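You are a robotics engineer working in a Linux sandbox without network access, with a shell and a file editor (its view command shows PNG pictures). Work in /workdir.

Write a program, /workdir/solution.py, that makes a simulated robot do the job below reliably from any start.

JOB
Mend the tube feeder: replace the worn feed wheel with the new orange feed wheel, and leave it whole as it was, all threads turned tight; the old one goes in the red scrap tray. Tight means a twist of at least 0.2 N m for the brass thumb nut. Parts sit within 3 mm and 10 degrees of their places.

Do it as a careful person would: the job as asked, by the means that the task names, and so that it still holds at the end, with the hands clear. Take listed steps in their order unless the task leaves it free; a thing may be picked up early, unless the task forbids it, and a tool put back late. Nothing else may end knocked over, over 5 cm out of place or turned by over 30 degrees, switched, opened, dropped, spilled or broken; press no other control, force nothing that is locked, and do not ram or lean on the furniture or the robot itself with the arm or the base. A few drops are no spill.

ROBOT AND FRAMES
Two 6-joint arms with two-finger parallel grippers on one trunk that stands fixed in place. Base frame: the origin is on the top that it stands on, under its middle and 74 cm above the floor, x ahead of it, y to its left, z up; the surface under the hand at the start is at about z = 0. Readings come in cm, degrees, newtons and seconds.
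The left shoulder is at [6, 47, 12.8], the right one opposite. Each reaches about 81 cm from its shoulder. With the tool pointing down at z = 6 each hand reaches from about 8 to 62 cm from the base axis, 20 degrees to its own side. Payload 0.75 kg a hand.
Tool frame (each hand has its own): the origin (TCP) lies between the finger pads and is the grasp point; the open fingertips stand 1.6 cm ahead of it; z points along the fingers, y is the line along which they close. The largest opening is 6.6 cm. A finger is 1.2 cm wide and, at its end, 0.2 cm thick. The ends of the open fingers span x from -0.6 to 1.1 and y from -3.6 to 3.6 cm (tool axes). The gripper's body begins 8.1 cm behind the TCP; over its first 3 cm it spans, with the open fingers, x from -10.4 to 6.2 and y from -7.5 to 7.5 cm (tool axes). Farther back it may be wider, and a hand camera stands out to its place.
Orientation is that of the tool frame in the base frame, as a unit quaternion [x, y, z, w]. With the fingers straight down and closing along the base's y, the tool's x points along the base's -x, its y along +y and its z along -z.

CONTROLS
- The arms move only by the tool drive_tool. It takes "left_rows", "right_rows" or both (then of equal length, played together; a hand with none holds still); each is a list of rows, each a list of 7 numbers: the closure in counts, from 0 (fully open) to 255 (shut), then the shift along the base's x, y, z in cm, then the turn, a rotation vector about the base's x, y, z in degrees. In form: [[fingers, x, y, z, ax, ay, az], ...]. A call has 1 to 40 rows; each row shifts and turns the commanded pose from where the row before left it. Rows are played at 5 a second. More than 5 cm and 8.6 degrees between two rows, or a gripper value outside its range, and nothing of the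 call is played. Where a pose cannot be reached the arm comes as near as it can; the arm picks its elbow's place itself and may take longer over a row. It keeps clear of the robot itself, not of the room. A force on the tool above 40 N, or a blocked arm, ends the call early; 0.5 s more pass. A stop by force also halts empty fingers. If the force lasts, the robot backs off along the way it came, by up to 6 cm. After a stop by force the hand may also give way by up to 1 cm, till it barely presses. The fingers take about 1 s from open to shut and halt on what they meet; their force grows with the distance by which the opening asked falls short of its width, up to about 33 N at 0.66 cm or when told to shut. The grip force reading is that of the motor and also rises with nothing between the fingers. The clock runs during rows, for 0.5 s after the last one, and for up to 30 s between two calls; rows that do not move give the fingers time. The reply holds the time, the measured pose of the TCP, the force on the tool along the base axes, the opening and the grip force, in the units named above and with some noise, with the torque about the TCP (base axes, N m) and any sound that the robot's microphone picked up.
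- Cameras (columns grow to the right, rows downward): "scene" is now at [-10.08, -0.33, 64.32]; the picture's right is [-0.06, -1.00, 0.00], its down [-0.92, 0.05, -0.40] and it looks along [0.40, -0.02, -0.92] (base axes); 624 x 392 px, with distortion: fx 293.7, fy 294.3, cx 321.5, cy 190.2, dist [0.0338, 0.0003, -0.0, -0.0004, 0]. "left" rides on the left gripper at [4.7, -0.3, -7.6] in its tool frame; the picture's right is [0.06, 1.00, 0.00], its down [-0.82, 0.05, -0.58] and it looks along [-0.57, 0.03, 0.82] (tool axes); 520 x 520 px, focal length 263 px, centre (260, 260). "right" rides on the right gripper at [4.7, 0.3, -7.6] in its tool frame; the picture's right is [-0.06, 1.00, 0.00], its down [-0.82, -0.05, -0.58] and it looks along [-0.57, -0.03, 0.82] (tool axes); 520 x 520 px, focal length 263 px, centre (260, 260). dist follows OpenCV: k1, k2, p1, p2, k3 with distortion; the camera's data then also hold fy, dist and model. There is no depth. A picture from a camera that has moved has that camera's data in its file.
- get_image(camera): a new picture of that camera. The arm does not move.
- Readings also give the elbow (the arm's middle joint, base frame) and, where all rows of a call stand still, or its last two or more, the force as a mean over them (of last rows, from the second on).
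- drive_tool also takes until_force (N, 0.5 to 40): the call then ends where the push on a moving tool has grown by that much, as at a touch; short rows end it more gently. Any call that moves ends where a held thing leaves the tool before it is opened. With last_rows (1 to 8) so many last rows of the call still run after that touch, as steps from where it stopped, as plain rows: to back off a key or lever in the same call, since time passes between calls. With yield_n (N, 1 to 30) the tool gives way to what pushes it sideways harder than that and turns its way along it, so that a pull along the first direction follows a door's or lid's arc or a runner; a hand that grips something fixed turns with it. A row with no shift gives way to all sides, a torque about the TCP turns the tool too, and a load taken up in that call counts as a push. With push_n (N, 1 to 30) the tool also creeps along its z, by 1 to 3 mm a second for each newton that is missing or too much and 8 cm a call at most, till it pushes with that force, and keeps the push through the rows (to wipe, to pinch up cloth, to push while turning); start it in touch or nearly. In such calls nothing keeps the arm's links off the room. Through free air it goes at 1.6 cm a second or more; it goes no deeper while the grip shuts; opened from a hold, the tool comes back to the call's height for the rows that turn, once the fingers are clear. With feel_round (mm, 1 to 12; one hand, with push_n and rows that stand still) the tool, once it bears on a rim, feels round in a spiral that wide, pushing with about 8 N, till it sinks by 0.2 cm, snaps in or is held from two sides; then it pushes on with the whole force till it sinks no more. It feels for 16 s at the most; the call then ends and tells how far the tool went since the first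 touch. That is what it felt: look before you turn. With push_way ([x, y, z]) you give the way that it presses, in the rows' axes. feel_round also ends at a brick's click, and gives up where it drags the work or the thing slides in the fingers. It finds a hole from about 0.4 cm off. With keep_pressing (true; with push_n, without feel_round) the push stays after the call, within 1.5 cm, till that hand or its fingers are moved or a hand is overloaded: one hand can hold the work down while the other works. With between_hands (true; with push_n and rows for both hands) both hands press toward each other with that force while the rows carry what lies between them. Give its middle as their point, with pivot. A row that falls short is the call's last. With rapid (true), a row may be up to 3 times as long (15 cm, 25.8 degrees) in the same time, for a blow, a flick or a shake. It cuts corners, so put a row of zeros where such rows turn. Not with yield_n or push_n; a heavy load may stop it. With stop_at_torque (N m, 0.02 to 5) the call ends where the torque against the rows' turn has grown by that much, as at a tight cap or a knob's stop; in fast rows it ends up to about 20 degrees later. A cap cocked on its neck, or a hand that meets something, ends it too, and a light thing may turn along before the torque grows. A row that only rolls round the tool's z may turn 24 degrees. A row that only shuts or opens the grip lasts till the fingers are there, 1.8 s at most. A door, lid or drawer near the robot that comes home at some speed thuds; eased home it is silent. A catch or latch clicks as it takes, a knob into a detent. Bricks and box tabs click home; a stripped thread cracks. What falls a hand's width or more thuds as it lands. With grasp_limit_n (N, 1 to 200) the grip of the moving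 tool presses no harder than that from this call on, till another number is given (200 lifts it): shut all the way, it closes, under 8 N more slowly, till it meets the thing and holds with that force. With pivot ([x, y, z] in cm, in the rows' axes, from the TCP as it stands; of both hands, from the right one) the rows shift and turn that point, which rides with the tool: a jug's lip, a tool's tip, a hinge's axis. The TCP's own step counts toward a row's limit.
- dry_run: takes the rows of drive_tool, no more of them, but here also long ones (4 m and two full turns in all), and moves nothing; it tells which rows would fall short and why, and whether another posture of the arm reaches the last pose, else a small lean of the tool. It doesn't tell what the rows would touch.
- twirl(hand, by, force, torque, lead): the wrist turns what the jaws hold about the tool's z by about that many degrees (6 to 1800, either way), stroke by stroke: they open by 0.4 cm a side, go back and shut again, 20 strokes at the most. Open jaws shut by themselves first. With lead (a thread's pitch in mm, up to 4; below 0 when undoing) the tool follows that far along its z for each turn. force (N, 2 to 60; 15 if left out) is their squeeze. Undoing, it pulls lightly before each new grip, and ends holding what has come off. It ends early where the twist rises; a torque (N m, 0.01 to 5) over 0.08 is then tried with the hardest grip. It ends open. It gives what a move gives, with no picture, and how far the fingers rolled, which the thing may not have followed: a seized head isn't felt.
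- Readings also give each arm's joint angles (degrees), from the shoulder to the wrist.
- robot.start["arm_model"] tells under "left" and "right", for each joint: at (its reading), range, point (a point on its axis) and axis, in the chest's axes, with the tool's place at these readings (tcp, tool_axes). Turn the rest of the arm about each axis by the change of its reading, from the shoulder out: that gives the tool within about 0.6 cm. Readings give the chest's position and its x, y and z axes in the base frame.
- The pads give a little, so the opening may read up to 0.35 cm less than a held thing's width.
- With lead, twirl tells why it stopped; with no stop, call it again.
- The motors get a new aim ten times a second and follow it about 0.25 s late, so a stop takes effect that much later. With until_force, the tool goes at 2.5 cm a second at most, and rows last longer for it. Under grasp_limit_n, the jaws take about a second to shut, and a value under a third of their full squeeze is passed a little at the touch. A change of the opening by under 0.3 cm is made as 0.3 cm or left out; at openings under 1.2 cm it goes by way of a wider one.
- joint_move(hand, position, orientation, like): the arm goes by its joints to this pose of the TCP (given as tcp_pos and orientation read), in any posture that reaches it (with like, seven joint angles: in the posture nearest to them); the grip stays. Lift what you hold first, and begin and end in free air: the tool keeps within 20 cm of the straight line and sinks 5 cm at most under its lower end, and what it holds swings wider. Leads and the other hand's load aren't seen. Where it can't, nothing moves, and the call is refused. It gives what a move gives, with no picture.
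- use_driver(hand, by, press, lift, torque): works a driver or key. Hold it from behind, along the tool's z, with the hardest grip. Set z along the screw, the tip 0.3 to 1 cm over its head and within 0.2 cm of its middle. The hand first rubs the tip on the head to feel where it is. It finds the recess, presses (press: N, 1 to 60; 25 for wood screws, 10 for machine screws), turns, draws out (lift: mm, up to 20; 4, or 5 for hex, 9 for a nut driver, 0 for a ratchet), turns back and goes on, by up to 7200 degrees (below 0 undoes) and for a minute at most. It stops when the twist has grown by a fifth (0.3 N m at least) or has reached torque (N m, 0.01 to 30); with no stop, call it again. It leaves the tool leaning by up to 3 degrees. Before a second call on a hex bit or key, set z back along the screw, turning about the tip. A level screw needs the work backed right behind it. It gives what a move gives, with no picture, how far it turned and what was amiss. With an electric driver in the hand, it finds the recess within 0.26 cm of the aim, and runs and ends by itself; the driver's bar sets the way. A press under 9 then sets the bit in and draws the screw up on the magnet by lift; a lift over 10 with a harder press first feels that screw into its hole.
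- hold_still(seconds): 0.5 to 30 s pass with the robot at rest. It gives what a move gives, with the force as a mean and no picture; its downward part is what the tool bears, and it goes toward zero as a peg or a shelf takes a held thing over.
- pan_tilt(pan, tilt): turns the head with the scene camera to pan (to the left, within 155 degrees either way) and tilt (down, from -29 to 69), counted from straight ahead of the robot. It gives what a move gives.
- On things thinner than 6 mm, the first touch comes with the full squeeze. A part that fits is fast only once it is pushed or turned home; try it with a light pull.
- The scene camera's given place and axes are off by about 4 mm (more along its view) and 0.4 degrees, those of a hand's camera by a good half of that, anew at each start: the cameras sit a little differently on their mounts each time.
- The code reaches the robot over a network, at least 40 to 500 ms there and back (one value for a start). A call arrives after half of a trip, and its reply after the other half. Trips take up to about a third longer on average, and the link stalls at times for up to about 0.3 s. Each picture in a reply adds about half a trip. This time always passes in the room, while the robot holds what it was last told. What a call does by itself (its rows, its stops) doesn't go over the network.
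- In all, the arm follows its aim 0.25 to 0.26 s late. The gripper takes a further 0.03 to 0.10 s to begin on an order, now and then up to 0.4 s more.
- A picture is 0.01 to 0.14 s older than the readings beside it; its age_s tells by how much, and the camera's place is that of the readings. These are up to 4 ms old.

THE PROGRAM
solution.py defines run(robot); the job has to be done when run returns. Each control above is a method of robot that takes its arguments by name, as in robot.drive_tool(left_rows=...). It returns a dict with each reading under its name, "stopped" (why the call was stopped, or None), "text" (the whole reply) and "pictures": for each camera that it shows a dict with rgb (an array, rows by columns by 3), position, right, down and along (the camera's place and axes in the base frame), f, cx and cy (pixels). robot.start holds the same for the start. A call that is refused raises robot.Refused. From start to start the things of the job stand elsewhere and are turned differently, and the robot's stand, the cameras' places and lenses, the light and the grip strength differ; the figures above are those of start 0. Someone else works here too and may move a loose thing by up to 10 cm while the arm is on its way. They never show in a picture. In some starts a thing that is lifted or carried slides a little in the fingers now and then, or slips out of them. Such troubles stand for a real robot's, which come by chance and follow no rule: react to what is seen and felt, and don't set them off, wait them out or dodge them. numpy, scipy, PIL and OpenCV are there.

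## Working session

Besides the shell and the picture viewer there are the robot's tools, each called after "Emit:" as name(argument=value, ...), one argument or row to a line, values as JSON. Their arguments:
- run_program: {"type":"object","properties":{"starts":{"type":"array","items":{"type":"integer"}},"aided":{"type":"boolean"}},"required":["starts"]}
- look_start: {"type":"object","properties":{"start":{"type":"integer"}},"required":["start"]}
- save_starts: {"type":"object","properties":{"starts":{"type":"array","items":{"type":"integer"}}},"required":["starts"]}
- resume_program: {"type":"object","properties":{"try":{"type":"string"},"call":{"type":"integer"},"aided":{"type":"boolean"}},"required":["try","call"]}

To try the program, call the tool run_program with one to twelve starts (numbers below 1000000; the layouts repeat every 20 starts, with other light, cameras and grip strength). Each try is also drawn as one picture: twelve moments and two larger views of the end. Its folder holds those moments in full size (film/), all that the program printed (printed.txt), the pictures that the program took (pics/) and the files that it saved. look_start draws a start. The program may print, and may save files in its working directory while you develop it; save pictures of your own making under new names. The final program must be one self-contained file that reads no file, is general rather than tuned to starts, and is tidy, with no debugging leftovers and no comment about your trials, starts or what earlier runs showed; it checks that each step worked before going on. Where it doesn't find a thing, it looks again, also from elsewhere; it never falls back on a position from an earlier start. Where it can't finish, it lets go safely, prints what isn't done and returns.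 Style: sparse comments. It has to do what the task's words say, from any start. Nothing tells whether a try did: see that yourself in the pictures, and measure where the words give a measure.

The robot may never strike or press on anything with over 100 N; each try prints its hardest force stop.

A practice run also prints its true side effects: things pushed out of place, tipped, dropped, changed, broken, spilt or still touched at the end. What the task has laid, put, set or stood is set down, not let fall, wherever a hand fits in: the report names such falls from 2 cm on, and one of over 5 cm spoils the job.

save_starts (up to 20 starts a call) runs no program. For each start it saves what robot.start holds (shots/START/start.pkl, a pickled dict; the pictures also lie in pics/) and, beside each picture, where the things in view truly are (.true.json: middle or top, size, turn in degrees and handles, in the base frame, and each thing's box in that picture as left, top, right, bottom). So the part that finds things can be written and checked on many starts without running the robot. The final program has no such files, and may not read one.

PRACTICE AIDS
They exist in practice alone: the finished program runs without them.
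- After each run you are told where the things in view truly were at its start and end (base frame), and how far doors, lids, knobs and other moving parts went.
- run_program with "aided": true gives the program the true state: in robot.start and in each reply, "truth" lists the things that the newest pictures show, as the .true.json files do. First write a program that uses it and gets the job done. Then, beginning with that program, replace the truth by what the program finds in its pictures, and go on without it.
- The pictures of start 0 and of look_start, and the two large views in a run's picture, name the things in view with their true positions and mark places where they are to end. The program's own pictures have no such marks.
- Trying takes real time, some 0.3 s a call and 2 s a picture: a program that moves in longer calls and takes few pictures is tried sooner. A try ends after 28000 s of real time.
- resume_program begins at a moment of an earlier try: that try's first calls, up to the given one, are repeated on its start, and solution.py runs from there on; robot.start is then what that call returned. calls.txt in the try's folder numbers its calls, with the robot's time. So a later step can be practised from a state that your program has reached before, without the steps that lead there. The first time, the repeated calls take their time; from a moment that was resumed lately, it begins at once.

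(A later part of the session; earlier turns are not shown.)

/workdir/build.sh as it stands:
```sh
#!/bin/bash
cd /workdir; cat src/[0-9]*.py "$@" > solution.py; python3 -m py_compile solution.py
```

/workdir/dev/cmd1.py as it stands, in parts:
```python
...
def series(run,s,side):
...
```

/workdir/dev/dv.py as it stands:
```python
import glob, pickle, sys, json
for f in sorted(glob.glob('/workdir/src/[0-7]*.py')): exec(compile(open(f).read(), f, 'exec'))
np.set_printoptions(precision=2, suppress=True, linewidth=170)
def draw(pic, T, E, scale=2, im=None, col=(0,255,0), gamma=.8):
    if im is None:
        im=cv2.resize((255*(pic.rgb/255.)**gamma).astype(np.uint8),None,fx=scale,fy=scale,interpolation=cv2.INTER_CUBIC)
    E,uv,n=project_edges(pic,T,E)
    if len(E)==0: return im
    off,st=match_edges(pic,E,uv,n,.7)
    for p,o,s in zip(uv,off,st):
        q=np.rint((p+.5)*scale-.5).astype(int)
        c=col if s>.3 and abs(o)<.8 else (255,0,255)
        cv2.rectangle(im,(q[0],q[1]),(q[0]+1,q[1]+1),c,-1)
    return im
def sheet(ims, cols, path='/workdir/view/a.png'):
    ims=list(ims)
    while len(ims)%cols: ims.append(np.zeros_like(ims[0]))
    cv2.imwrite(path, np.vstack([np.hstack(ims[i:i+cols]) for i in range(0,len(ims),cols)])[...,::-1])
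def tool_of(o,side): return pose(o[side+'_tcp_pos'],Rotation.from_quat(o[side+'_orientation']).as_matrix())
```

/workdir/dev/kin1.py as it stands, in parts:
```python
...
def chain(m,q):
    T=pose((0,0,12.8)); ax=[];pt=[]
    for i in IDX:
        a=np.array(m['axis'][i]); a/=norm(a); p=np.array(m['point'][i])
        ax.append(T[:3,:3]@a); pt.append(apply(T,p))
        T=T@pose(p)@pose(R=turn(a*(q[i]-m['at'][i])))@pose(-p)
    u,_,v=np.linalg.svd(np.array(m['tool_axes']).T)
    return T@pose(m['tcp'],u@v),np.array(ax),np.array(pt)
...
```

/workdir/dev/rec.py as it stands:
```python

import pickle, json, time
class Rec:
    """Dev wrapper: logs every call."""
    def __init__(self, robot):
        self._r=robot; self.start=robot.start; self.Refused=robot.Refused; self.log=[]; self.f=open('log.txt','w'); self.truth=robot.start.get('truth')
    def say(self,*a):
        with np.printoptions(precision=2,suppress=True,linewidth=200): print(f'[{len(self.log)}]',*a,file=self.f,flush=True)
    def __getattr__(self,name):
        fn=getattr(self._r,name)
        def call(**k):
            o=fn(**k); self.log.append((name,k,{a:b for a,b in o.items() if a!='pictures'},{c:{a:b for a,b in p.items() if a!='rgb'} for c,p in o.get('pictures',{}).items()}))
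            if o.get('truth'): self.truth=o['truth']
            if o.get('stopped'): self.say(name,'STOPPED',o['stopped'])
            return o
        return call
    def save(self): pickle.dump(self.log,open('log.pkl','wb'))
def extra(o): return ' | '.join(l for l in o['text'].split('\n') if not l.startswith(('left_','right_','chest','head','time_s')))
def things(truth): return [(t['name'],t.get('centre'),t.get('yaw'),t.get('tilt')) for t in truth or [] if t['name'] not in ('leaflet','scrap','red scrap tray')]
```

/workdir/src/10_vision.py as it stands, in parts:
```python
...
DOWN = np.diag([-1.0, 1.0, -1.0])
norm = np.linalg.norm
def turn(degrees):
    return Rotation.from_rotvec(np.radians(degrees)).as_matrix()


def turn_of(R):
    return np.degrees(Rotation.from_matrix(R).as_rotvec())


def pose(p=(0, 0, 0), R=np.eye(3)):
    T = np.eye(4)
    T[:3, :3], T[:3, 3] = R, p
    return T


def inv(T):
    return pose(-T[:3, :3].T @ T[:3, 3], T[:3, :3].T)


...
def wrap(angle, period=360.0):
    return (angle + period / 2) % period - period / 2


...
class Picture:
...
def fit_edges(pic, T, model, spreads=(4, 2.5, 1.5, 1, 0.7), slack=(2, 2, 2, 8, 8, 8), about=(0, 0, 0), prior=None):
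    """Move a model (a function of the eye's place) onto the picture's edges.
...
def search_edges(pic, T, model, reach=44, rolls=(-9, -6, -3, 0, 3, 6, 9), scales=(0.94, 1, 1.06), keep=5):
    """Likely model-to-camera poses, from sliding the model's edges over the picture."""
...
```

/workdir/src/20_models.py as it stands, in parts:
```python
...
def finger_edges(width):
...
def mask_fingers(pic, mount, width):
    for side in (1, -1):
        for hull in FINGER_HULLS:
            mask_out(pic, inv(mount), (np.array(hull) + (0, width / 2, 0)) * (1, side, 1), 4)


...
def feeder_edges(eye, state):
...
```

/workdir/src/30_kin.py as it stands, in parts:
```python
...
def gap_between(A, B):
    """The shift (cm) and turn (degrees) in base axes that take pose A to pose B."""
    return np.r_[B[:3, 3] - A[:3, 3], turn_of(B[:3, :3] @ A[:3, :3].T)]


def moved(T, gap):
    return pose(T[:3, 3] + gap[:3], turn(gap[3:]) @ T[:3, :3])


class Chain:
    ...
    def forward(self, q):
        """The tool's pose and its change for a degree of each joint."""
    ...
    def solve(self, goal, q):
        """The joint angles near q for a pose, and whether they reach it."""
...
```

View /workdir/view/a.png

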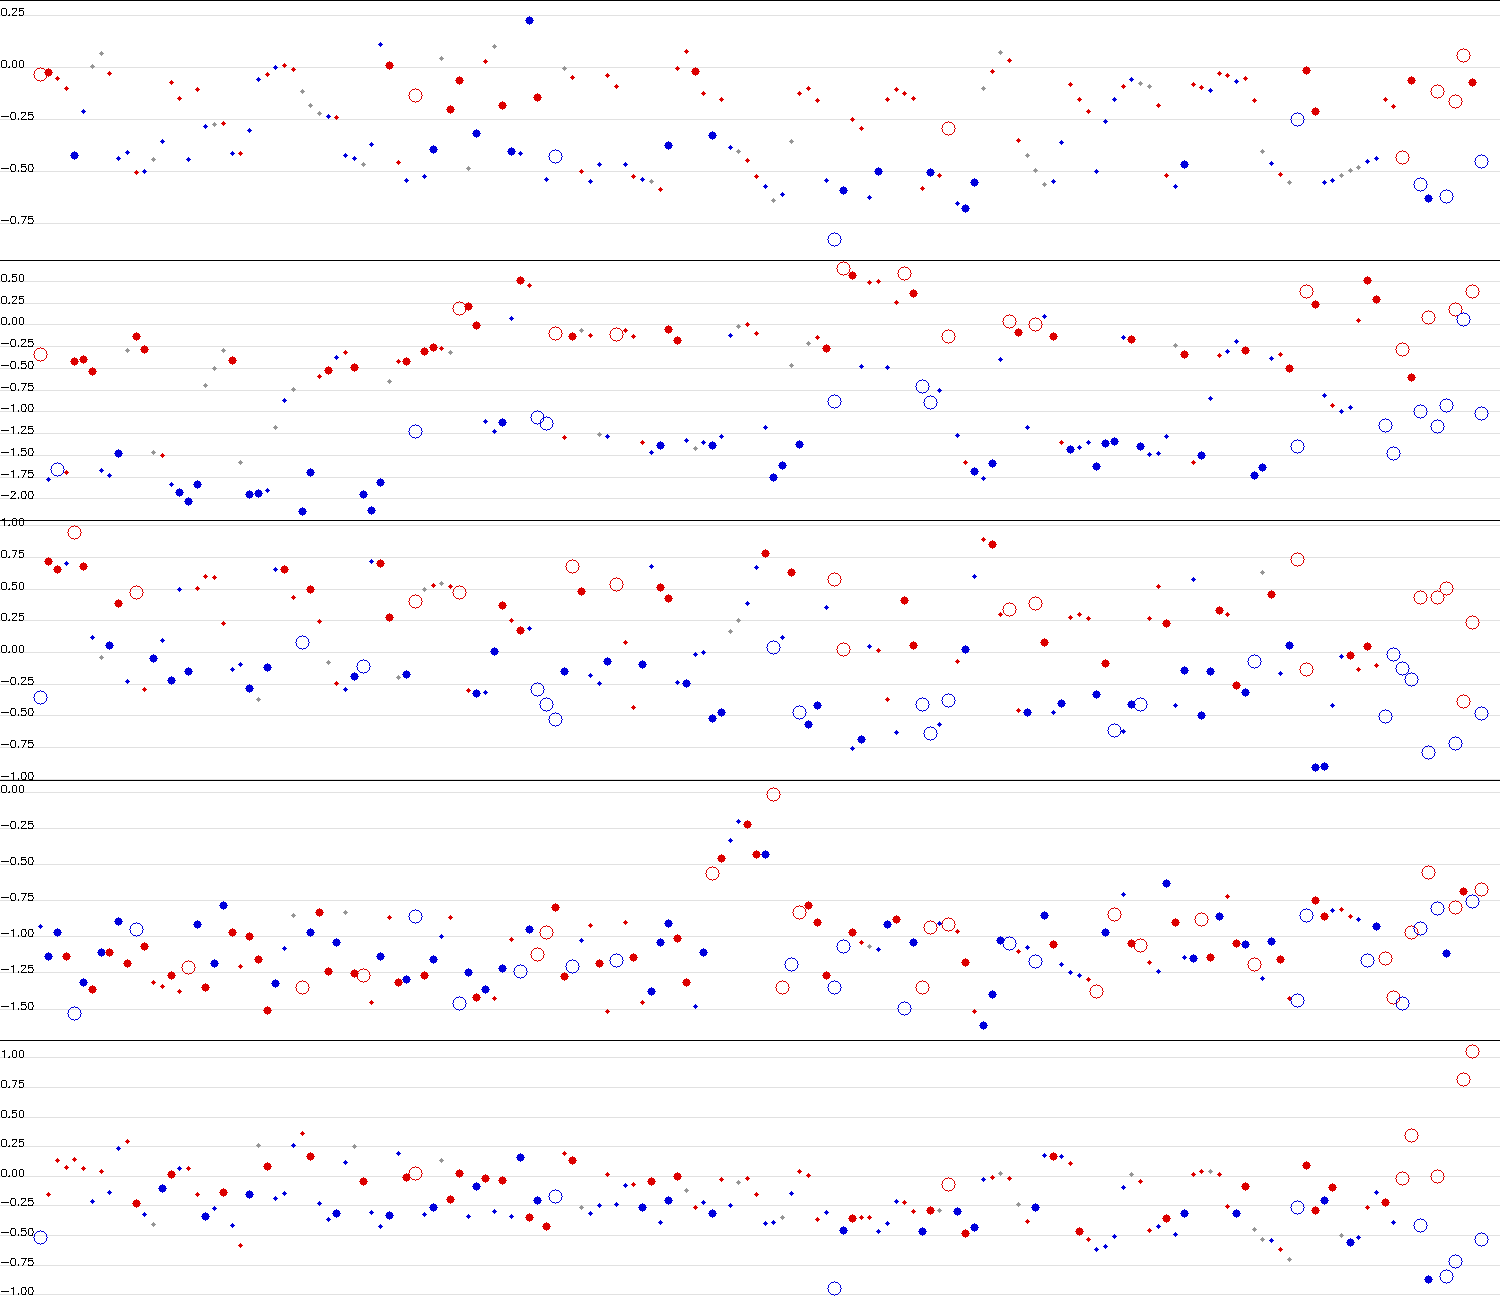

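```bash
cd /workdir/dev && cat > cmd4.py <<'E'
from cmd1 import *
A,st=series('007_start9',9,'left'); ch=Chain(st,'left')
log=pickle.load(open(f'/workdir/runs/007_start9/log.pkl','rb'))
R=np.array([np.array(log[int(i)][2]['left_joint angles'])[ch.used] for i in A[:,0]])
G=np.array([gap_between(ch.forward(r)[0],tool_of(log[int(i)][2],'left')) for r,i in zip(R,A[:,0])])
d=A[:,19:25]-R
print('q_ik-q_read mean',d.mean(0),'sd',d.std(0),'diff sd',np.diff(d,axis=0).std(0)/1.41)
print('pose-fk mean',G.mean(0),'sd',G.std(0),'diff sd',np.diff(G,axis=0).std(0)/1.41)
for n in range(150,190): print(int(A[n,0]),G[n],d[n],A[n,1:7]+d[n])
E
python3 cmd4.py
```

```text
q_ik-q_read mean [ 0.01  0.01 -0.02 -0.01 -0.    0.01] sd [0.04 0.05 0.06 0.06 0.07 0.07] diff sd [0.04 0.05 0.06 0.06 0.06 0.07]
pose-fk mean [ 0.   -0.01 -0.   -0.   -0.01 -0.  ] sd [0.02 0.02 0.03 0.07 0.06 0.07] diff sd [0.02 0.02 0.03 0.06 0.06 0.06]
332 [-0.02 -0.01 -0.05  0.08  0.05 -0.05] [ 0.01  0.08 -0.02  0.02  0.03 -0.03] [-0.01 -1.69  0.7   0.06 -1.11 -0.19]
333 [ 0.05  0.01  0.   -0.05 -0.07  0.06] [-0.04 -0.03  0.04 -0.05 -0.09  0.02] [-0.09 -1.7   0.7   0.04 -1.05  0.15]
335 [ 0.04 -0.01 -0.02  0.11 -0.07  0.05] [ 0.01  0.1  -0.1  -0.11  0.08  0.07] [-0.09 -1.6   0.6   0.04 -1.05  0.15]
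336 [-0.04  0.   -0.07  0.17  0.05 -0.06] [ 0.05  0.12 -0.04 -0.02  0.1   0.  ] [-0.37 -0.3   0.9   0.11 -1.43  0.15]
337 [-0.02  0.    0.02 -0.1  -0.06  0.08] [ 0.02 -0.1   0.12 -0.01 -0.14  0.1 ] [-0.19 -0.5   0.79  0.05 -1.45  0.16]
338 [-0.03 -0.04  0.04 -0.13  0.01 -0.04] [ 0.03 -0.04 -0.    0.07 -0.07 -0.03] [ 0.03 -0.58  0.12  0.21 -1.44 -0.25]
339 [-0.02  0.01  0.02 -0.06 -0.03  0.05] [ 0.02 -0.08  0.09 -0.01 -0.08  0.07] [ 0.08 -1.75  0.05  0.02 -1.19  0.11]
340 [-0.04 -0.06  0.02  0.    0.03 -0.1 ] [ 0.06  0.08 -0.15  0.03  0.09 -0.04] [ 0.04 -1.65 -0.09  0.17 -1.02 -0.17]
341 [-0.06 -0.02 -0.06  0.02  0.1  -0.1 ] [ 0.04  0.06  0.02  0.09 -0.01 -0.08] [-0.4  -1.42  0.41  0.31 -0.91  0.15]
342 [ 0.01  0.02 -0.   -0.04  0.06  0.04] [-0.05 -0.04  0.07  0.08 -0.04 -0.03] [-0.46 -0.34 -0.16  0.18 -1.22  0.26]
344 [ 0.01 -0.01  0.   -0.02 -0.05  0.13] [ 0.02 -0.01  0.01 -0.05 -0.05  0.15] [-0.49 -0.15  0.48  0.19 -0.99 -0.08]
345 [-0.01  0.01 -0.02  0.   -0.02  0.1 ] [ 0.02 -0.02  0.07 -0.02 -0.07  0.12] [-0.48 -0.31 -0.22  0.27 -1.13 -0.2 ]
346 [ 0.01  0.01 -0.01  0.03 -0.1   0.06] [ 0.02 -0.02  0.04 -0.11 -0.04  0.11] [-0.42 -1.48 -0.01  0.12 -1.35 -0.3 ]
347 [-0.06 -0.03 -0.01 -0.04  0.1  -0.1 ] [ 0.04  0.02 -0.01  0.11 -0.01 -0.1 ] [-0.32 -1.48  0.09  0.12 -1.35 -0.2 ]
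349 [-0.03 -0.06 -0.03 -0.02  0.02 -0.02] [ 0.05  0.09 -0.08  0.03 -0.02  0.02] [-0.02 -1.75 -0.3  -0.05 -1.29  0.03]
350 [-0.02 -0.01  0.05  0.02  0.03 -0.03] [ 0.01  0.   -0.1   0.02  0.12 -0.01] [-0.14 -1.92  0.39  0.07 -1.26  0.05]
352 [-0.    0.   -0.    0.03  0.03  0.1 ] [-0.    0.02 -0.02  0.01  0.04  0.09] [-0.45 -2.02 -0.17  0.   -1.18  0.16]
353 [ 0.03  0.01 -0.03  0.02 -0.02  0.15] [-0.02  0.03  0.03 -0.04 -0.05  0.14] [-0.12 -1.81  0.53  0.04 -0.97 -0.02]
354 [ 0.05  0.03 -0.02  0.1  -0.04  0.01] [-0.04  0.04 -0.03 -0.07  0.07 -0.02] [-0.33 -0.66  0.57  0.21 -1.28 -0.35]
355 [ 0.03  0.01 -0.05  0.01  0.03  0.01] [-0.06  0.04  0.04  0.03 -0.04 -0.06] [-0.33 -0.46  0.62  0.11 -1.23 -0.33]
356 [-0.03 -0.04  0.05 -0.09 -0.12 -0.  ] [ 0.09 -0.07 -0.   -0.08 -0.07  0.1 ] [-0.18 -0.36  0.22 -0.01 -0.85 -0.04]
357 [-0.06  0.01  0.    0.03  0.05  0.03] [ 0.05 -0.04  0.05  0.03  0.02  0.07] [-0.36 -0.45 -0.08  0.11 -0.95 -0.35]
358 [-0.06 -0.01  0.01 -0.01 -0.03  0.06] [ 0.08 -0.04  0.04 -0.02 -0.03  0.14] [-0.33 -1.62 -0.05  0.21 -1.24 -0.44]
360 [-0.03 -0.05  0.04 -0.1  -0.02 -0.08] [ 0.05 -0.01 -0.06  0.02 -0.02 -0.04] [-0.26 -1.97 -0.34  0.13 -1.02 -0.2 ]
361 [-0.03 -0.04 -0.01 -0.12  0.02 -0.03] [ 0.02 -0.01  0.03  0.07 -0.13 -0.03] [-0.03 -1.95 -0.34  0.05 -1.28  0.23]
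362 [-0.05  0.01  0.04  0.03 -0.03 -0.02] [ 0.08 -0.05  0.   -0.04  0.06  0.07] [ 0.04 -1.95 -0.11  0.04 -1.45  0.15]
363 [ 0.    0.    0.05 -0.08  0.07 -0.01] [-0.04 -0.05 -0.01  0.1   0.03 -0.07] [-0.05 -1.23  0.64  0.22 -1.3  -0.26]
364 [ 0.02 -0.    0.02 -0.11 -0.06  0.06] [-0.02 -0.07  0.07 -0.01 -0.12  0.04] [-0.01 -0.94  0.72 -0.04 -1.21 -0.11]
365 [-0.   -0.01  0.03 -0.11 -0.07 -0.06] [ 0.02 -0.08  0.07 -0.02 -0.12 -0.05] [ 0.01 -0.82  0.5   0.03 -0.97  0.21]
367 [-0.02 -0.01  0.04 -0.11 -0.04 -0.13] [ 0.02 -0.08  0.05  0.01 -0.08 -0.12] [-0.1  -2.23  0.13  0.17 -1.43  0.24]
368 [-0.01 -0.02  0.02 -0.1  -0.02  0.08] [ 0.01 -0.05  0.04  0.02 -0.1   0.08] [-0.17 -1.74  0.54  0.21 -1.07  0.25]
369 [ 0.01 -0.    0.01  0.03 -0.03  0.05] [ 0.01  0.01 -0.04 -0.04  0.03  0.07] [-0.21 -0.58  0.21  0.05 -0.8  -0.16]
370 [ 0.01 -0.02 -0.   -0.03  0.    0.02] [-0.01  0.03 -0.04  0.02 -0.02  0.01] [-0.24 -0.49 -0.12  0.2  -1.26 -0.35]
371 [-0.   -0.01 -0.01 -0.04 -0.13 -0.03] [ 0.05 -0.04  0.06 -0.11 -0.12  0.03] [-0.19 -0.41 -0.18  0.36 -1.17 -0.28]
372 [-0.   -0.02 -0.07 -0.01 -0.05 -0.08] [ 0.03  0.04  0.06 -0.04 -0.13 -0.05] [-0.39 -0.27 -0.23  0.31 -0.96  0.07]
373 [ 0.02 -0.03  0.06 -0.07 -0.11 -0.08] [ 0.02 -0.02 -0.09 -0.07  0.01 -0.05] [-0.42 -0.51 -0.28  0.04 -1.25  0.2 ]
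375 [ 0.02  0.01 -0.04  0.06 -0.09  0.04] [ 0.02  0.03  0.03 -0.11 -0.04  0.07] [-0.45 -1.93 -0.07  0.07 -1.31  0.03]
376 [ 0.01 -0.02 -0.    0.02  0.03  0.04] [-0.01  0.08 -0.11  0.02  0.07  0.03] [-0.39 -2.06  0.61  0.03 -1.39 -0.28]
377 [ 0.01  0.01  0.   -0.07  0.07  0.05] [-0.06 -0.04  0.05  0.09 -0.05 -0.03] [ 0.05 -1.85  0.76 -0.03 -1.19 -0.45]
378 [ 0.03  0.01  0.02 -0.01 -0.09  0.07] [-0.01 -0.03  0.02 -0.08 -0.03  0.07] [-0.   -0.69  0.29  0.02 -0.89 -0.27]
```

```bash
cd /workdir/dev && cat > cmd5.py <<'E'
from dv import *
from scipy.optimize import least_squares
def data(run,s,side,lo=0,hi=9999):
    st=pickle.load(open(f'/workdir/shots/{s}/start.pkl','rb')); ch=Chain(st,side)
    log=pickle.load(open(f'/workdir/runs/{run}/log.pkl','rb'))
    C=pose(st[side+'_tcp_pos'],DOWN); out=[]
    for i,(name,k,o,p) in enumerate(log):
        if name!='drive_tool' or side+'_rows' not in k: continue
        for r in k[side+'_rows']: C=moved(C,np.array(r[1:],float))
        if o['stopped'] or 'out of reach' in o['text']: break
        M=tool_of(o,side); q=ch.solve(M,np.array(o[side+'_joint angles'])[ch.used])[0]
        if lo<=i<hi: out.append((i,C,q,o,k))
    return ch,out,st
ch,D,st=data('007_start9',9,'left',140)
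def lags(off): return np.array([ch.solve(moved(C,np.r_[off,0,0,0]),q)[0]-q for i,C,q,o,k in D])
r=least_squares(lambda x:(lags(x)[:,[0,3,4]]*[.5,1,1]).ravel(),np.zeros(3),diff_step=None,x_scale=1,max_nfev=8,method='trf',jac='2-point') if 0 else None
e0=lags(np.zeros(3)); Js=np.array([np.linalg.inv(ch.forward(q)[1])[:,:3] for i,C,q,o,k in D])
off=np.linalg.lstsq((Js[:,[0,3,4]]).reshape(-1,3),-e0[:,[0,3,4]].ravel(),rcond=None)[0]; e=lags(off)
print(off,e0.std(0),e.mean(0),e.std(0))
q=np.array([d[2] for d in D]); dq=np.diff(q,axis=0,prepend=q[:1])
for n in range(60,100): print(D[n][0],len(D[n][4]['left_rows']),'dq',dq[n],'e',e[n],D[n][3]['left_force'],D[n][3]['left_torque'])
E
python3 cmd5.py
```

```text
[-0.08 -0.27  0.51] [0.23 0.74 0.43 0.21 0.28 0.3 ] [-0.   -0.61 -1.15  0.07  0.01  0.19] [0.22 0.64 0.44 0.2  0.27 0.28]
379 2 dq [ 0.03  0.1  -0.    0.12  0.73 -0.12] e [-0.23 -0.05 -1.73  0.17 -0.18  0.51] [-2.7, 7.0, -2.8] [-0.04, -0.04, -0.05]
380 2 dq [-0.04  0.23 -0.28  0.02 -0.48  0.43] e [-0.31 -0.05 -1.71  0.25 -0.16  0.31] [-2.4, 5.1, -2.9] [-0.02, -0.02, -0.02]
382 7 dq [ 12.83 -17.32  22.83  -0.3   -6.24  12.98] e [ 0.07 -0.91 -0.95 -0.12  0.17  0.3 ] [1.0, -5.9, 0.2] [0.03, 0.04, -0.04]
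383 2 dq [-0.05  0.25  0.01  0.05  0.57 -0.05] e [-0.32 -0.02 -0.84  0.12 -0.23 -0.04] [-0.7, 2.1, -0.9] [-0.05, 0.01, 0.05]
384 2 dq [-0.2   0.21  0.05  0.39 -0.52 -0.38] e [-0.19  0.02 -0.8  -0.04 -0.12  0.02] [0.7, -0.7, 1.2] [0.07, 0.04, 0.04]
385 2 dq [ 0.01  0.05  0.    0.   -0.05  0.  ] e [ 0.24  0.01 -0.79 -0.23  0.04  0.41] [0.8, 0.1, 1.6] [0.06, 0.07, -0.01]
386 2 dq [ 0.37 -0.    0.04 -0.53  0.03  0.39] e [ 0.   -0.03 -0.81  0.13  0.17  0.08] [0.7, -1.0, 0.8] [-0.02, 0.06, -0.04]
388 7 dq [  0.18  10.42  15.27   0.01 -25.38   0.32] e [ 0.14 -0.01 -0.44 -0.04 -0.36  0.32] [0.2, -1.9, 0.7] [0.05, -0.02, -0.05]
389 2 dq [-0.01  0.68  0.07  0.01 -0.6  -0.05] e [-0.29  0.01 -1.21 -0.08 -0.15 -0.05] [-1.0, 3.6, 0.4] [0.07, 0.01, 0.01]
390 2 dq [-0.28  0.24 -0.53  0.08  0.39 -0.31] e [-0.12 -0.2  -1.24 -0.18 -0.32  0.21] [-1.6, 4.4, -1.5] [-0.06, -0.01, 0.08]
391 2 dq [ 0.09 -0.07 -0.04 -0.15 -0.25  0.34] e [ 0.23 -1.28 -1.25 -0.15 -0.27  0.27] [0.2, -0.4, -4.2] [0.0, -0.05, 0.0]
392 2 dq [ 0.   -0.05 -0.16  0.11  0.14 -0.14] e [ 0.3  -1.39 -0.93 -0.12 -0.33 -0.  ] [0.8, -3.1, -3.7] [0.07, 0.0, 0.03]
393 2 dq [ 0.36 -0.22  0.18 -0.47 -0.27  0.16] e [ 0.02 -1.3  -0.57  0.21 -0.12  0.25] [1.6, -5.8, -2.1] [0.02, 0.05, -0.02]
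394 2 dq [-0.21 -0.03  0.08  0.61  0.02 -0.1 ] e [-0.21 -0.12 -0.66  0.01  0.08 -0.04] [-0.4, -0.8, -0.2] [-0.05, -0.04, 0.04]
396 2 dq [-0.06  1.36  0.99  0.1  -2.17 -0.32] e [-0.21  0.26 -0.69 -0.31 -0.13  0.45] [-0.4, -1.3, 10.8] [0.33, 0.15, -0.01]
397 6 dq [-0.64  0.06 -0.02 -0.8  -0.29  0.51] e [ 0.43  0.2  -0.68  0.48  0.16 -0.05] [3.1, 1.7, 4.6] [0.01, -0.01, 0.04]
399 4 dq [ 0.99 -6.02 -5.03  0.87 11.93 -0.31] e [ 0.05 -1.07 -1.38  0.1  -0.05  0.09] [0.9, 0.0, -3.3] [-0.07, 0.01, 0.02]
401 6 dq [ -0.06  -6.2  -12.56  -0.18  18.29   0.17] e [-0.34 -0.79 -1.81 -0.01  0.07 -0.15] [-0.7, -0.8, -2.9] [-0.01, -0.03, 0.09]
402 6 dq [-14.4   12.99 -13.3    0.16   0.28 -14.57] e [-0.18  0.18 -1.9   0.27  0.29  0.16] [-2.8, 6.0, -1.7] [-0.03, -0.04, 0.06]
403 2 dq [ 0.01  0.02 -0.47  0.08  0.66  0.04] e [ 0.24 -0.99 -1.55  0.01 -0.19  0.51] [-1.2, 2.1, -3.0] [-0.06, -0.02, -0.06]
405 3 dq [ 0.06  0.89  4.01 -0.14 -5.69  0.23] e [ 0.19  0.03 -0.57 -0.04 -0.14  0.45] [1.3, 0.0, 2.1] [0.04, 0.03, 0.0]
406 2 dq [ 0.03  0.01  0.57 -0.03 -0.06  0.01] e [-0.25  0.09 -0.76 -0.03  0.03  0.06] [-0.7, -0.8, 2.1] [-0.04, -0.03, 0.04]
407 2 dq [-0.03  0.13 -0.04 -0.06  0.06 -0.02] e [-0.3   0.05 -1.43  0.02  0.14  0.01] [-2.1, 3.3, -0.8] [-0.04, 0.03, 0.06]
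408 2 dq [-0.14  0.01 -0.11 -0.02  0.37 -0.12] e [-0.22 -1.07 -1.52  0.19 -0.13  0.08] [-1.4, 0.7, -2.2] [-0.04, -0.04, 0.03]
409 2 dq [ 0.02 -0.05 -0.21  0.17  0.06  0.15] e [ 0.21 -1.08 -1.35  0.08 -0.45  0.34] [-0.7, 1.5, -1.7] [0.04, -0.05, -0.03]
411 3 dq [ 0.13  1.52  3.81 -0.01 -5.9  -0.06] e [ 0.15 -0.04 -0.59 -0.06 -0.12  0.09] [0.9, -1.6, 1.8] [0.02, 0.03, -0.02]
412 2 dq [-0.04  0.02  0.12 -0.28  0.1  -0.02] e [-0.22  0.   -1.05  0.13  0.15  0.24] [-0.8, 1.3, 1.1] [-0.05, 0.02, 0.04]
413 2 dq [ 0.04  0.11  0.15 -0.06  0.51  0.14] e [-0.28 -0.06 -1.57  0.38 -0.1   0.26] [-2.3, 6.3, -0.7] [-0.05, -0.06, -0.07]
414 2 dq [-0.05  0.06 -0.65  0.41  0.06 -0.17] e [-0.29 -1.26 -1.26  0.23 -0.41  0.07] [-1.1, 0.1, -3.5] [-0.03, -0.04, -0.05]
415 2 dq [ 0.   -0.03 -0.06 -0.08 -0.37  0.18] e [-0.3  -1.37 -0.48  0.13 -0.34  0.29] [2.6, -7.0, -1.0] [0.04, 0.03, -0.02]
416 2 dq [ 0.02 -0.18  0.58 -0.05 -0.26 -0.06] e [-0.34 -1.3  -0.64  0.12  0.01 -0.06] [2.5, -7.6, -0.5] [0.02, 0.06, 0.08]
418 2 dq [-0.25  0.19  0.55  0.18 -0.66 -0.28] e [-0.13 -0.01 -0.68 -0.09  0.14  0.13] [-0.7, -1.0, 1.6] [0.07, 0.0, 0.03]
419 2 dq [ 0.08  0.36 -0.03 -0.38  0.3   0.21] e [ 0.24 -0.12 -1.36  0.06  0.03  0.32] [-1.7, 5.2, -0.6] [-0.06, 0.02, -0.02]
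420 2 dq [ 0.05 -0.02 -0.26  0.22  0.19 -0.01] e [ 0.32 -1.24 -1.4  -0.   -0.27  0.2 ] [-0.8, 1.1, -2.8] [-0.03, -0.02, 0.04]
421 2 dq [ 0.18  0.   -0.15 -0.26 -0.13  0.11] e [ 0.23 -1.34 -1.17  0.1  -0.43  0.06] [0.1, 1.4, -1.1] [0.01, 0.06, -0.03]
422 6 dq [ 0.11 -0.08 -0.02 -0.08 -0.37 -0.04] e [ 0.12 -1.26 -1.15  0.18 -0.06  0.1 ] [1.7, -2.4, 0.9] [0.0, 0.01, -0.05]
424 2 dq [-0.25 -0.94 -1.27  0.5   2.25 -0.19] e [-0.08 -1.25 -1.72 -0.    0.49  0.01] [0.6, -2.4, -3.9] [-0.09, -0.08, 0.07]
425 2 dq [ 0.1  -0.09 -0.26 -0.24  0.43  0.11] e [ 0.09 -1.14 -1.69  0.04  0.6   0.3 ] [1.6, -1.9, -3.5] [-0.06, -0.11, -0.06]
426 2 dq [-0.04 -0.02 -0.    0.11 -0.02 -0.08] e [-0.14 -0.01 -1.01  0.07  0.72  0.08] [1.4, -3.6, 1.2] [0.05, -0.04, 0.04]
427 2 dq [ 0.    0.01  0.01  0.   -0.02 -0.  ] e [-0.16  0.09 -0.92 -0.07  0.85  0.27] [0.6, -0.7, -0.8] [-0.15, -0.04, 0.05]
```

```bash
cd /workdir/dev && cat > cmd6.py <<'E'
exec(open('cmd5.py').read().split('ch,D,st=')[0])
sets=[]
for run,s,side,lo,hi,off in (('007_start9',9,'left',140,999,(-.08,-.27,.51)),('007_start9',9,'right',310,999,(-.08,.27,.51))):
    ch,D,st=data(run,s,side,lo,hi)
    q=np.array([d[2] for d in D]); c=np.array([ch.solve(moved(C,np.r_[off,0,0,0]),q_)[0] for i,C,q_,o,k in D]); J=np.array([ch.forward(x)[1] for x in q]); sets.append((q,c,J))
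def sim(P,gain,thr):
    errs=[];big=[]
    for q,c,J in sets:
        sag=c[0]-q[0]
        for n in range(1,len(q)):
            u=c[n]-sag; pred=np.clip(q[n-1],u-P,u+P); d=q[n]-q[n-1]
            errs.append(np.r_[q[n]-pred,(J[n]@(q[n]-pred))[:3]]); big.append(np.abs(c[n]-c[n-1]).max()>2.5)
            e=c[n]-q[n]; slack=np.clip(e-sag,-P,P)
            slack=np.where(np.abs(d)>thr,slack+gain*(np.sign(d)*P-slack),slack); sag=e-slack
    errs=np.array(errs);big=np.array(big); return np.abs(errs[~big]).mean(0),np.abs(errs[big]).mean(0)
np.set_printoptions(precision=3)
P0=np.array([0.22, 0.6, 0.35, 0.08, 0.03, 0.2])
for gain,thr in ((0,9),(1,.3),(1,.1),(.5,.1),(.5,.3),(1,1)): print(gain,thr,*sim(P0,gain,thr))
for f in (0,.5,.8,1.2): print('f',f,*sim(P0*f,.5,.1))
for w in (0,.05,.1,.15,.2): P=P0.copy();P[3:]=w; print('w',w,*sim(P,0,.1))
E
python3 cmd6.py
```

```text
0 9 [0.066 0.123 0.159 0.126 0.199 0.116 0.051 0.072 0.109] [0.11  0.24  0.296 0.154 0.25  0.21  0.096 0.105 0.193]
1 0.3 [0.066 0.103 0.133 0.131 0.198 0.123 0.05  0.06  0.09 ] [0.13  0.265 0.285 0.173 0.251 0.211 0.1   0.101 0.204]
1 0.1 [0.058 0.105 0.135 0.14  0.2   0.126 0.046 0.06  0.087] [0.136 0.267 0.284 0.172 0.249 0.226 0.102 0.099 0.215]
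0.5 0.1 [0.057 0.109 0.142 0.128 0.199 0.115 0.045 0.065 0.093] [0.113 0.247 0.29  0.16  0.249 0.216 0.095 0.097 0.187]
0.5 0.3 [0.062 0.112 0.137 0.126 0.198 0.112 0.047 0.063 0.095] [0.11  0.244 0.287 0.159 0.25  0.205 0.092 0.099 0.186]
1 1 [0.067 0.118 0.142 0.125 0.199 0.115 0.051 0.066 0.098] [0.124 0.269 0.308 0.151 0.25  0.203 0.104 0.107 0.214]
f 0 [0.145 0.418 0.329 0.129 0.201 0.192 0.128 0.157 0.355] [0.211 0.717 0.561 0.182 0.261 0.284 0.179 0.235 0.574]
f 0.5 [0.102 0.251 0.227 0.126 0.2   0.132 0.087 0.108 0.211] [0.153 0.418 0.421 0.171 0.255 0.236 0.133 0.159 0.346]
f 0.8 [0.07  0.151 0.171 0.127 0.199 0.115 0.059 0.078 0.125] [0.12  0.272 0.342 0.164 0.251 0.221 0.107 0.118 0.235]
f 1.2 [0.058 0.104 0.137 0.13  0.199 0.119 0.042 0.06  0.086] [0.123 0.295 0.262 0.157 0.247 0.208 0.094 0.087 0.212]
w 0 [0.066 0.123 0.159 0.129 0.201 0.192 0.053 0.071 0.109] [0.11  0.24  0.296 0.182 0.261 0.284 0.101 0.103 0.192]
w 0.05 [0.066 0.123 0.159 0.126 0.199 0.169 0.052 0.071 0.109] [0.11  0.24  0.296 0.165 0.247 0.259 0.099 0.107 0.192]
w 0.1 [0.066 0.123 0.159 0.126 0.196 0.143 0.051 0.072 0.109] [0.11  0.24  0.296 0.15  0.24  0.235 0.097 0.113 0.193]
w 0.15 [0.066 0.123 0.159 0.127 0.194 0.127 0.053 0.073 0.109] [0.11  0.24  0.296 0.146 0.239 0.22  0.098 0.119 0.193]
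w 0.2 [0.066 0.123 0.159 0.134 0.194 0.116 0.057 0.078 0.109] [0.11  0.24  0.296 0.147 0.246 0.21  0.098 0.128 0.194]
```

```bash
cd /workdir && cat > src/40_arm.py <<'E'


# ---------------------------------------------------------------- one arm

class Trouble(Exception):
    """A step can't be done."""


class Lost(Trouble):
    """The held part has left the fingers."""


def upright(p, yaw):
    return pose(p, turn(yaw * Z) @ DOWN)


def yaw_of(T):
    return np.degrees(np.arctan2(-T[0, 1], T[1, 1]))


def raised(T, by):
    return pose(by * Z) @ T


def counts(width):
    return int(round(np.interp(width, (0, 1.0, 1.9, 3.0, 4.0, 5.0, 6.6), (255, 220, 180, 140, 100, 60, 0))))


class Arm:
    """Moves by true poses: joint offsets are learnt from pictures, sag and friction are fed forward."""

    PLAY = np.array([0.24, 0.62, 0.38, 0.08, 0.04, 0.22])
    SWING = 160

    def __init__(self, robot, side):
        self.robot, self.side = robot, side
        self.sign = 1 if side == "left" else -1
        self.chain = Chain(robot.start, side)
        self.grip = 0
        self.error = np.zeros(12)
        self.local = np.square([0.3, 0.3, 0.2, 0.4, 0.4, 0.4])
        self.doubt = np.diag(np.r_[np.square([1.5, 0.6, 0.8, 3, 3, 3]), self.local])
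        self.mount = None
        self.take(robot.start)
        self.last_seen = self.read
        self.slack, self.sag = np.zeros(6), np.array([0, -0.5, -0.75, 0, 0, 0])
        self.aim = self.chain.forward(self.q + self.sag)[0]
        if norm(turn_of(self.aim[:3, :3] @ DOWN.T)) < 3:
            self.aim[:3, :3] = DOWN
        self.sag = self.chain.solve(self.aim, self.q)[0] - self.q

    def take(self, reply):
        side = self.side
        self.read = pose(reply[side + "_tcp_pos"], Rotation.from_quat(reply[side + "_orientation"]).as_matrix())
        self.q = self.chain.solve(self.read, np.array(reply[side + "_joint angles"])[self.chain.used])[0]
        self.width = reply[side + "_gripper_width"]
        self.push = reply[side + "_force"][2]
        self.twist = -float(np.dot(reply[side + "_torque"], self.read[:3, 2]))

    def true_at(self, q):
        return moved(self.chain.forward(q + self.error[:6])[0], self.error[6:])

    @property
    def tool(self):
        return self.true_at(self.q)

    def bearing(self, p):
        return np.degrees(np.arctan2(*(p - self.chain.shoulder)[1::-1]))

    def heading(self, T):
        """The tool's yaw, counted within the wrist's range."""
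        middle = self.bearing(T[:3, 3])
        return middle + wrap(yaw_of(T) - middle)

    @property
    def yaw(self):
        return self.heading(self.tool)

    def joints_for(self, T, near):
        q, ok = self.chain.solve(moved(T, -self.error[6:]), near + self.error[:6])
        q = q - self.error[:6]
        return q, ok and bool(((q > self.chain.limits[:, 0] + 1) & (q < self.chain.limits[:, 1] - 1)).all())

    def learn(self, seen, noise):
        """Take in a tool pose seen in a picture."""
        step = gap_between(self.last_seen, self.read)
        travel = norm(step[:3]) + norm(step[3:]) / 20
        self.last_seen = self.read
        self.doubt[6:, 6:] += np.diag(self.local) * min(0.002 + travel / 100, 0.3)
        H = np.hstack([self.chain.forward(self.q)[1], np.eye(6)])
        K = self.doubt @ H.T @ np.linalg.inv(H @ self.doubt @ H.T + np.diag(np.square(noise)))
        start = self.error.copy()
        for _ in range(3):
            self.error = start + K @ (gap_between(self.tool, seen) + H @ (self.error - start))
        self.doubt = self.doubt - K @ H @ self.doubt

    def send(self, rows, free=False, **options):
        """Play rows and keep track of the commanded pose; returns why they were cut short, if they were."""
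        before, stopped = self.q, None
        for i in range(0, len(rows), 40):
            part = [[int(row[0]), *map(float, row[1:])] for row in rows[i:i + 40]]
            reply = self.robot.drive_tool(**{self.side + "_rows": part}, **options)
            self.take(reply)
            self.grip = part[-1][0]
            for row in part:
                self.aim = moved(self.aim, np.array(row[1:]))
            stopped = reply["stopped"] or ("out of reach" if "out of reach" in reply["text"] else None)
            if stopped:
                self.aim = self.chain.forward(self.q + self.sag)[0]
                break
        lag, step = self.chain.solve(self.aim, self.q)[0] - self.q, self.q - before
        self.slack = np.clip(lag - self.sag, -self.PLAY, self.PLAY)
        if free and not stopped:
            self.slack += 0.7 * (np.sign(self.slack) * self.PLAY - self.slack) * (step * np.sign(self.slack) > 0.1)
            self.sag = lag - self.slack
        if stopped and "left the tool" in stopped:
            raise Lost("it slipped out of the fingers")
        return stopped

    def jaw_rows(self, width):
        return [[counts(width), 0, 0, 0, 0, 0, 0]]

    def roll_rows(self, width, by, rise=0.0):
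        """Rows that turn the wrist's last joint alone."""
        n = int(abs(by) / 23.5) + 1
        return [[counts(width), *(-self.aim[:3, 2] * rise / n), *(-self.aim[:3, 2] * by / n)]] * n

    def rise_rows(self, width, by):
        n = int(abs(by) / 0.5) + 1
        return [[counts(width), *(-self.aim[:3, 2] * by / n), 0, 0, 0]] * n

    def jaws(self, width):
        self.send(self.jaw_rows(width) * 2)

    def between(self, A, B, step):
        spin = self.heading(B) - self.heading(A)
        gap = gap_between(moved(A, np.r_[0, 0, 0, spin * Z]), B)
        n = int(max(norm(gap[:3]) / step, (abs(spin) + norm(gap[3:])) / 7.5)) + 1
        return [moved(moved(A, np.r_[0, 0, 0, spin * s * Z]), gap * s) for s in np.arange(1, n + 1) / n]

    def rows_to(self, goals, step=2.5):
        """Rows along straight lines through true poses."""
        path, q = [], self.q
        for A, B in zip([self.tool] + goals, goals):
            for T in self.between(A, B, step):
                q, ok = self.joints_for(T, q)
                if not ok:
                    raise Trouble(f"the {self.side} arm can't reach {B[:3, 3].round(1)}")
                path.append(q)
        q, slack, T, rows = self.q, self.slack, self.aim, []
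        for i, goal in enumerate(path):
            ahead = path[min(i + 2, len(path) - 1)] - q
            slack = slack + (np.sign(ahead) * self.PLAY - slack) * np.clip(np.abs(ahead) / 0.06, 0, 1)
            N = self.chain.forward(goal + self.sag + slack)[0]
            gap = gap_between(T, N)
            parts = int(max(norm(gap[:3]) / 4.8, norm(gap[3:]) / 8.4)) + 1
            rows += [[self.grip, *(gap / parts)]] * parts
            q, T = goal, N
        return rows + [[self.grip, 0, 0, 0, 0, 0, 0]]

    def glide(self, *goals, step=2.5, free=True):
        stopped = self.send(self.rows_to(list(goals), step), free)
        if stopped:
            raise Trouble(f"the {self.side} arm was stopped: {stopped}")

    def settle(self, goal, near=0.06, height=0.15, tries=6, free=True):
        for _ in range(tries):
            gap = gap_between(self.tool, goal)
            if norm(gap[:2]) < near and abs(gap[2]) < height and norm(gap[3:]) < 0.8:
                return True
            self.glide(raised(goal, -gap[2]) if abs(gap[2]) < 0.7 * height else goal, step=0.8, free=free)
        return False

    def picture(self):
        pic = Picture(self.robot.get_image(camera=self.side)["pictures"][self.side])
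        if self.mount is None:
            given = inv(self.read) @ pic.given
            T, share, _ = fit_edges(pic, inv(given), lambda eye: finger_edges(self.width), (8, 5, 3, 2, 1, 0.7),
                                    (0.2, 0.2, 0.25, 0.15, 0.15, 0.15), given[:3, 3])
            self.mount = inv(T)
        mask_fingers(pic, self.mount, self.width)
        return pic
E
cat > dev/t_thr.py <<'E'

def run(robot):
    robot=Rec(robot)
    try: main(robot)
    finally: robot.save()
def main(robot):
    say=robot.say
    a=Arm(robot,'left'); b=Arm(robot,'right')
    F=pose(np.array([t for t in robot.start['truth'] if t['name']=='bearing bridge'][0]['centre'])*[1,1,0])
    mode={(18,5):'shape'}.get(tuple(int(round(v)) for v in F[:2,3]),'cycle'); say(mode)
    state={('nut',1),('nut',-1),'bridge','wheel','spacer'}
    def nut(): return [t[1:] for t in things(robot.truth) if 'nut' in t[0] and t[1][1]>F[1,3]]
    def track(a,wide=False):
        pic=a.picture(); T=inv(a.tool@a.mount)@F; m=lambda e:feeder_edges(e,state)
        T,sh,n=max([fit_edges(pic,S,m,about=(0,0,6)) for S in (search_edges(pic,T,m,keep=3) if wide else [T])],key=lambda x:x[2])
        seen=F@inv(T)@inv(a.mount); say('track',a.side,round(sh,2),int(n),gap_between(a.tool,seen),'at',seen[:3,3]-F[:3,3],nut())
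        a.learn(seen,(.04,.04,.04,.2,.2,.15)); return pic
    def go(a,p,yaw,fine=True):
        g=upright(F[:3,3]+p,yaw); a.glide(g); n=len(robot.log); e=gap_between(g,a.tool)
        if fine: a.settle(g)
        say('go',p,e[:3],len(robot.log)-n,gap_between(g,a.tool)[:3])
    def rep(t=''): o=robot.log[-1][2]; say(t,o.get('time_s'),a.tool[:3,3]-F[:3,3],'yaw',round(a.yaw,1),'w',a.width,'F',o.get('left_force'),'tw',round(a.twist,2),'slack',a.slack,extra(o).split('left joints allow')[0])
    a.glide(upright((20,35,25),0)); b.glide(upright((20,-35,25),0)); a.picture(); b.picture()
    if mode=='shape':
        robot.pan_tilt(pan=0,tilt=64); robot.get_image(camera='scene')
        go(b,(0,-6,19),0,False); track(b,True); go(b,(-2,-12,17),60,False); track(b); 
        go(a,(0,8,19),0,False); track(a,True); go(a,(2,10,19),-50,False); track(a)
        b.glide(pose((20,-12,24),turn(45*X)@turn(90*Z)@DOWN)); shots=[]
        for yaw in (0,-90,-180):
            a.glide(upright((20,12,19),yaw)); b.picture(); shots.append((a.tool,b.tool@b.mount))
        b.glide(upright((20,-35,25),0))
        for p,yaw in (((14,14,20),-130),((10,16,10),-120)):
            a.glide(upright((p[0],p[1]+3,20),yaw),upright((p[0],p[1]+3,p[2]),yaw)); a.picture(); shots.append((a.tool,a.tool@a.mount))
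        pickle.dump(shots,open('shots.pkl','wb'))
        a.glide(upright((10,19,20),-120),upright((15,10,20),-90))
        for p in ((9.6,-1.2,2),(9.6,-1.2,15),(7,2,2),(13,2,13),(3.7,30.9,2),(0,36,2),(0,20,2)):
            for yaw in range(-210,80,30):
                yaw+=a.bearing(np.array(p))+70
                g=upright(p,yaw); hi=raised(g,20-p[2]); seq=[a.read]+a.between(a.read,hi,15)[2::3]+[hi,g]
                rows=[[0,*map(float,gap_between(A,B))] for A,B in zip(seq,seq[1:])]
                try: o=robot.dry_run(left_rows=rows); say(p,round(yaw),len(rows),o['text'][:330].replace('\n',' | '))
                except robot.Refused as e: say('refused',e)
        say(o.keys())
        return
    go(a,(0,8,19),0,False); track(a,True); go(a,(0,8,15.5),0,False); track(a); a.jaws(4.0)
    go(a,(0,8,12.6),0); track(a); state.discard(('nut',1))
    mid=a.bearing(a.tool[:3,3]); z=12.55; S=150
    a.send(a.roll_rows(4,mid-S-a.yaw)); rep('back')
    for i in range(14):
        n=len(robot.log); a.settle(upright(F[:3,3]+(0,8,z),a.yaw),.15,.2); z0=a.tool[2,3]; rep(f'set {len(robot.log)-n}'); aim=a.aim
        by=mid+S-a.yaw
        a.send(a.jaw_rows(0)+a.roll_rows(0,by,.1)+a.rise_rows(0,1.2)+a.jaw_rows(0)); rep('pull'); up=1.2
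        while a.tool[2,3]-z0<.55 and a.push>-14: a.send(a.rise_rows(0,.35)+a.jaw_rows(0)); up+=.35; rep('more')
        if a.tool[2,3]-z0>=.55: break
        z+=.104; a.send(a.rise_rows(0,-up)+a.jaw_rows(4)+a.roll_rows(4,-by)); rep('back')
    track(a); go(a,a.tool[:3,3]-F[:3,3]+2*Z,a.yaw,False); go(a,(0,8,15),mid+S,False); pic=track(a)
    T,sh,n=fit_edges(pic,inv(a.mount)@pose((0,0,1.4),DOWN),nut_edges,slack=(.4,.4,.4,4,4,10)); H=a.mount@T; say('H',sh,H[:3,3],turn_of(H[:3,:3]@DOWN.T))
    R=upright((0,0,0),mid+S); off=-(R[:3,:3]@H[:3,3])
    def at(zn): return upright(F[:3,3]+(0,8,zn)+off,a.yaw)
    a.glide(at(12.9),step=.4); a.settle(at(12.5)); rep('over'); track(a)
    for zn in (12.2,12.0,11.8,11.6): a.glide(at(zn),step=.2,free=False); rep(f'down {zn}')
    track(a)
    for i in range(6): a.send(a.roll_rows(0,-50,-.02)+a.jaw_rows(0)); rep('turn')
    track(a); z0=a.tool[2,3]; a.send(a.rise_rows(0,1.4)+a.jaw_rows(0)); rep('pull'); up=1.4
    while a.tool[2,3]-z0<.55 and a.push>-14: a.send(a.rise_rows(0,.35)+a.jaw_rows(0)); up+=.35; rep('more')
    track(a)
    if a.tool[2,3]-z0>=.55: return
    a.send(a.rise_rows(0,-1.2)); z=13.25
    for i in range(12):
        a.send(a.jaw_rows(4)+a.roll_rows(4,mid+S-a.yaw)); rep('back'); n=len(robot.log); a.settle(upright(F[:3,3]+(0,8,z),a.yaw),.15,.2); z-=.104; rep(f'set {len(robot.log)-n}')
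        st=a.send(a.jaw_rows(0)+a.roll_rows(0,mid-S-a.yaw,-.1),stop_at_torque=.1); rep('turn')
        if st: break
    a.send(a.jaw_rows(4)); rep('open'); track(a); a.send(a.roll_rows(4,mid+60-a.yaw)); rep('back'); a.settle(upright(F[:3,3]+(0,8,12.45),a.yaw)); track(a); a.jaws(0); rep('shut')
    for i in range(9): a.send(a.roll_rows(0,-4)+a.jaw_rows(0)); rep('tight')
    a.jaws(4); track(a); go(a,a.tool[:3,3]-F[:3,3]+4*Z,a.yaw,False); track(a)
E
./build.sh dev/rec.py dev/t_thr.py
```

```text
(no output)
```

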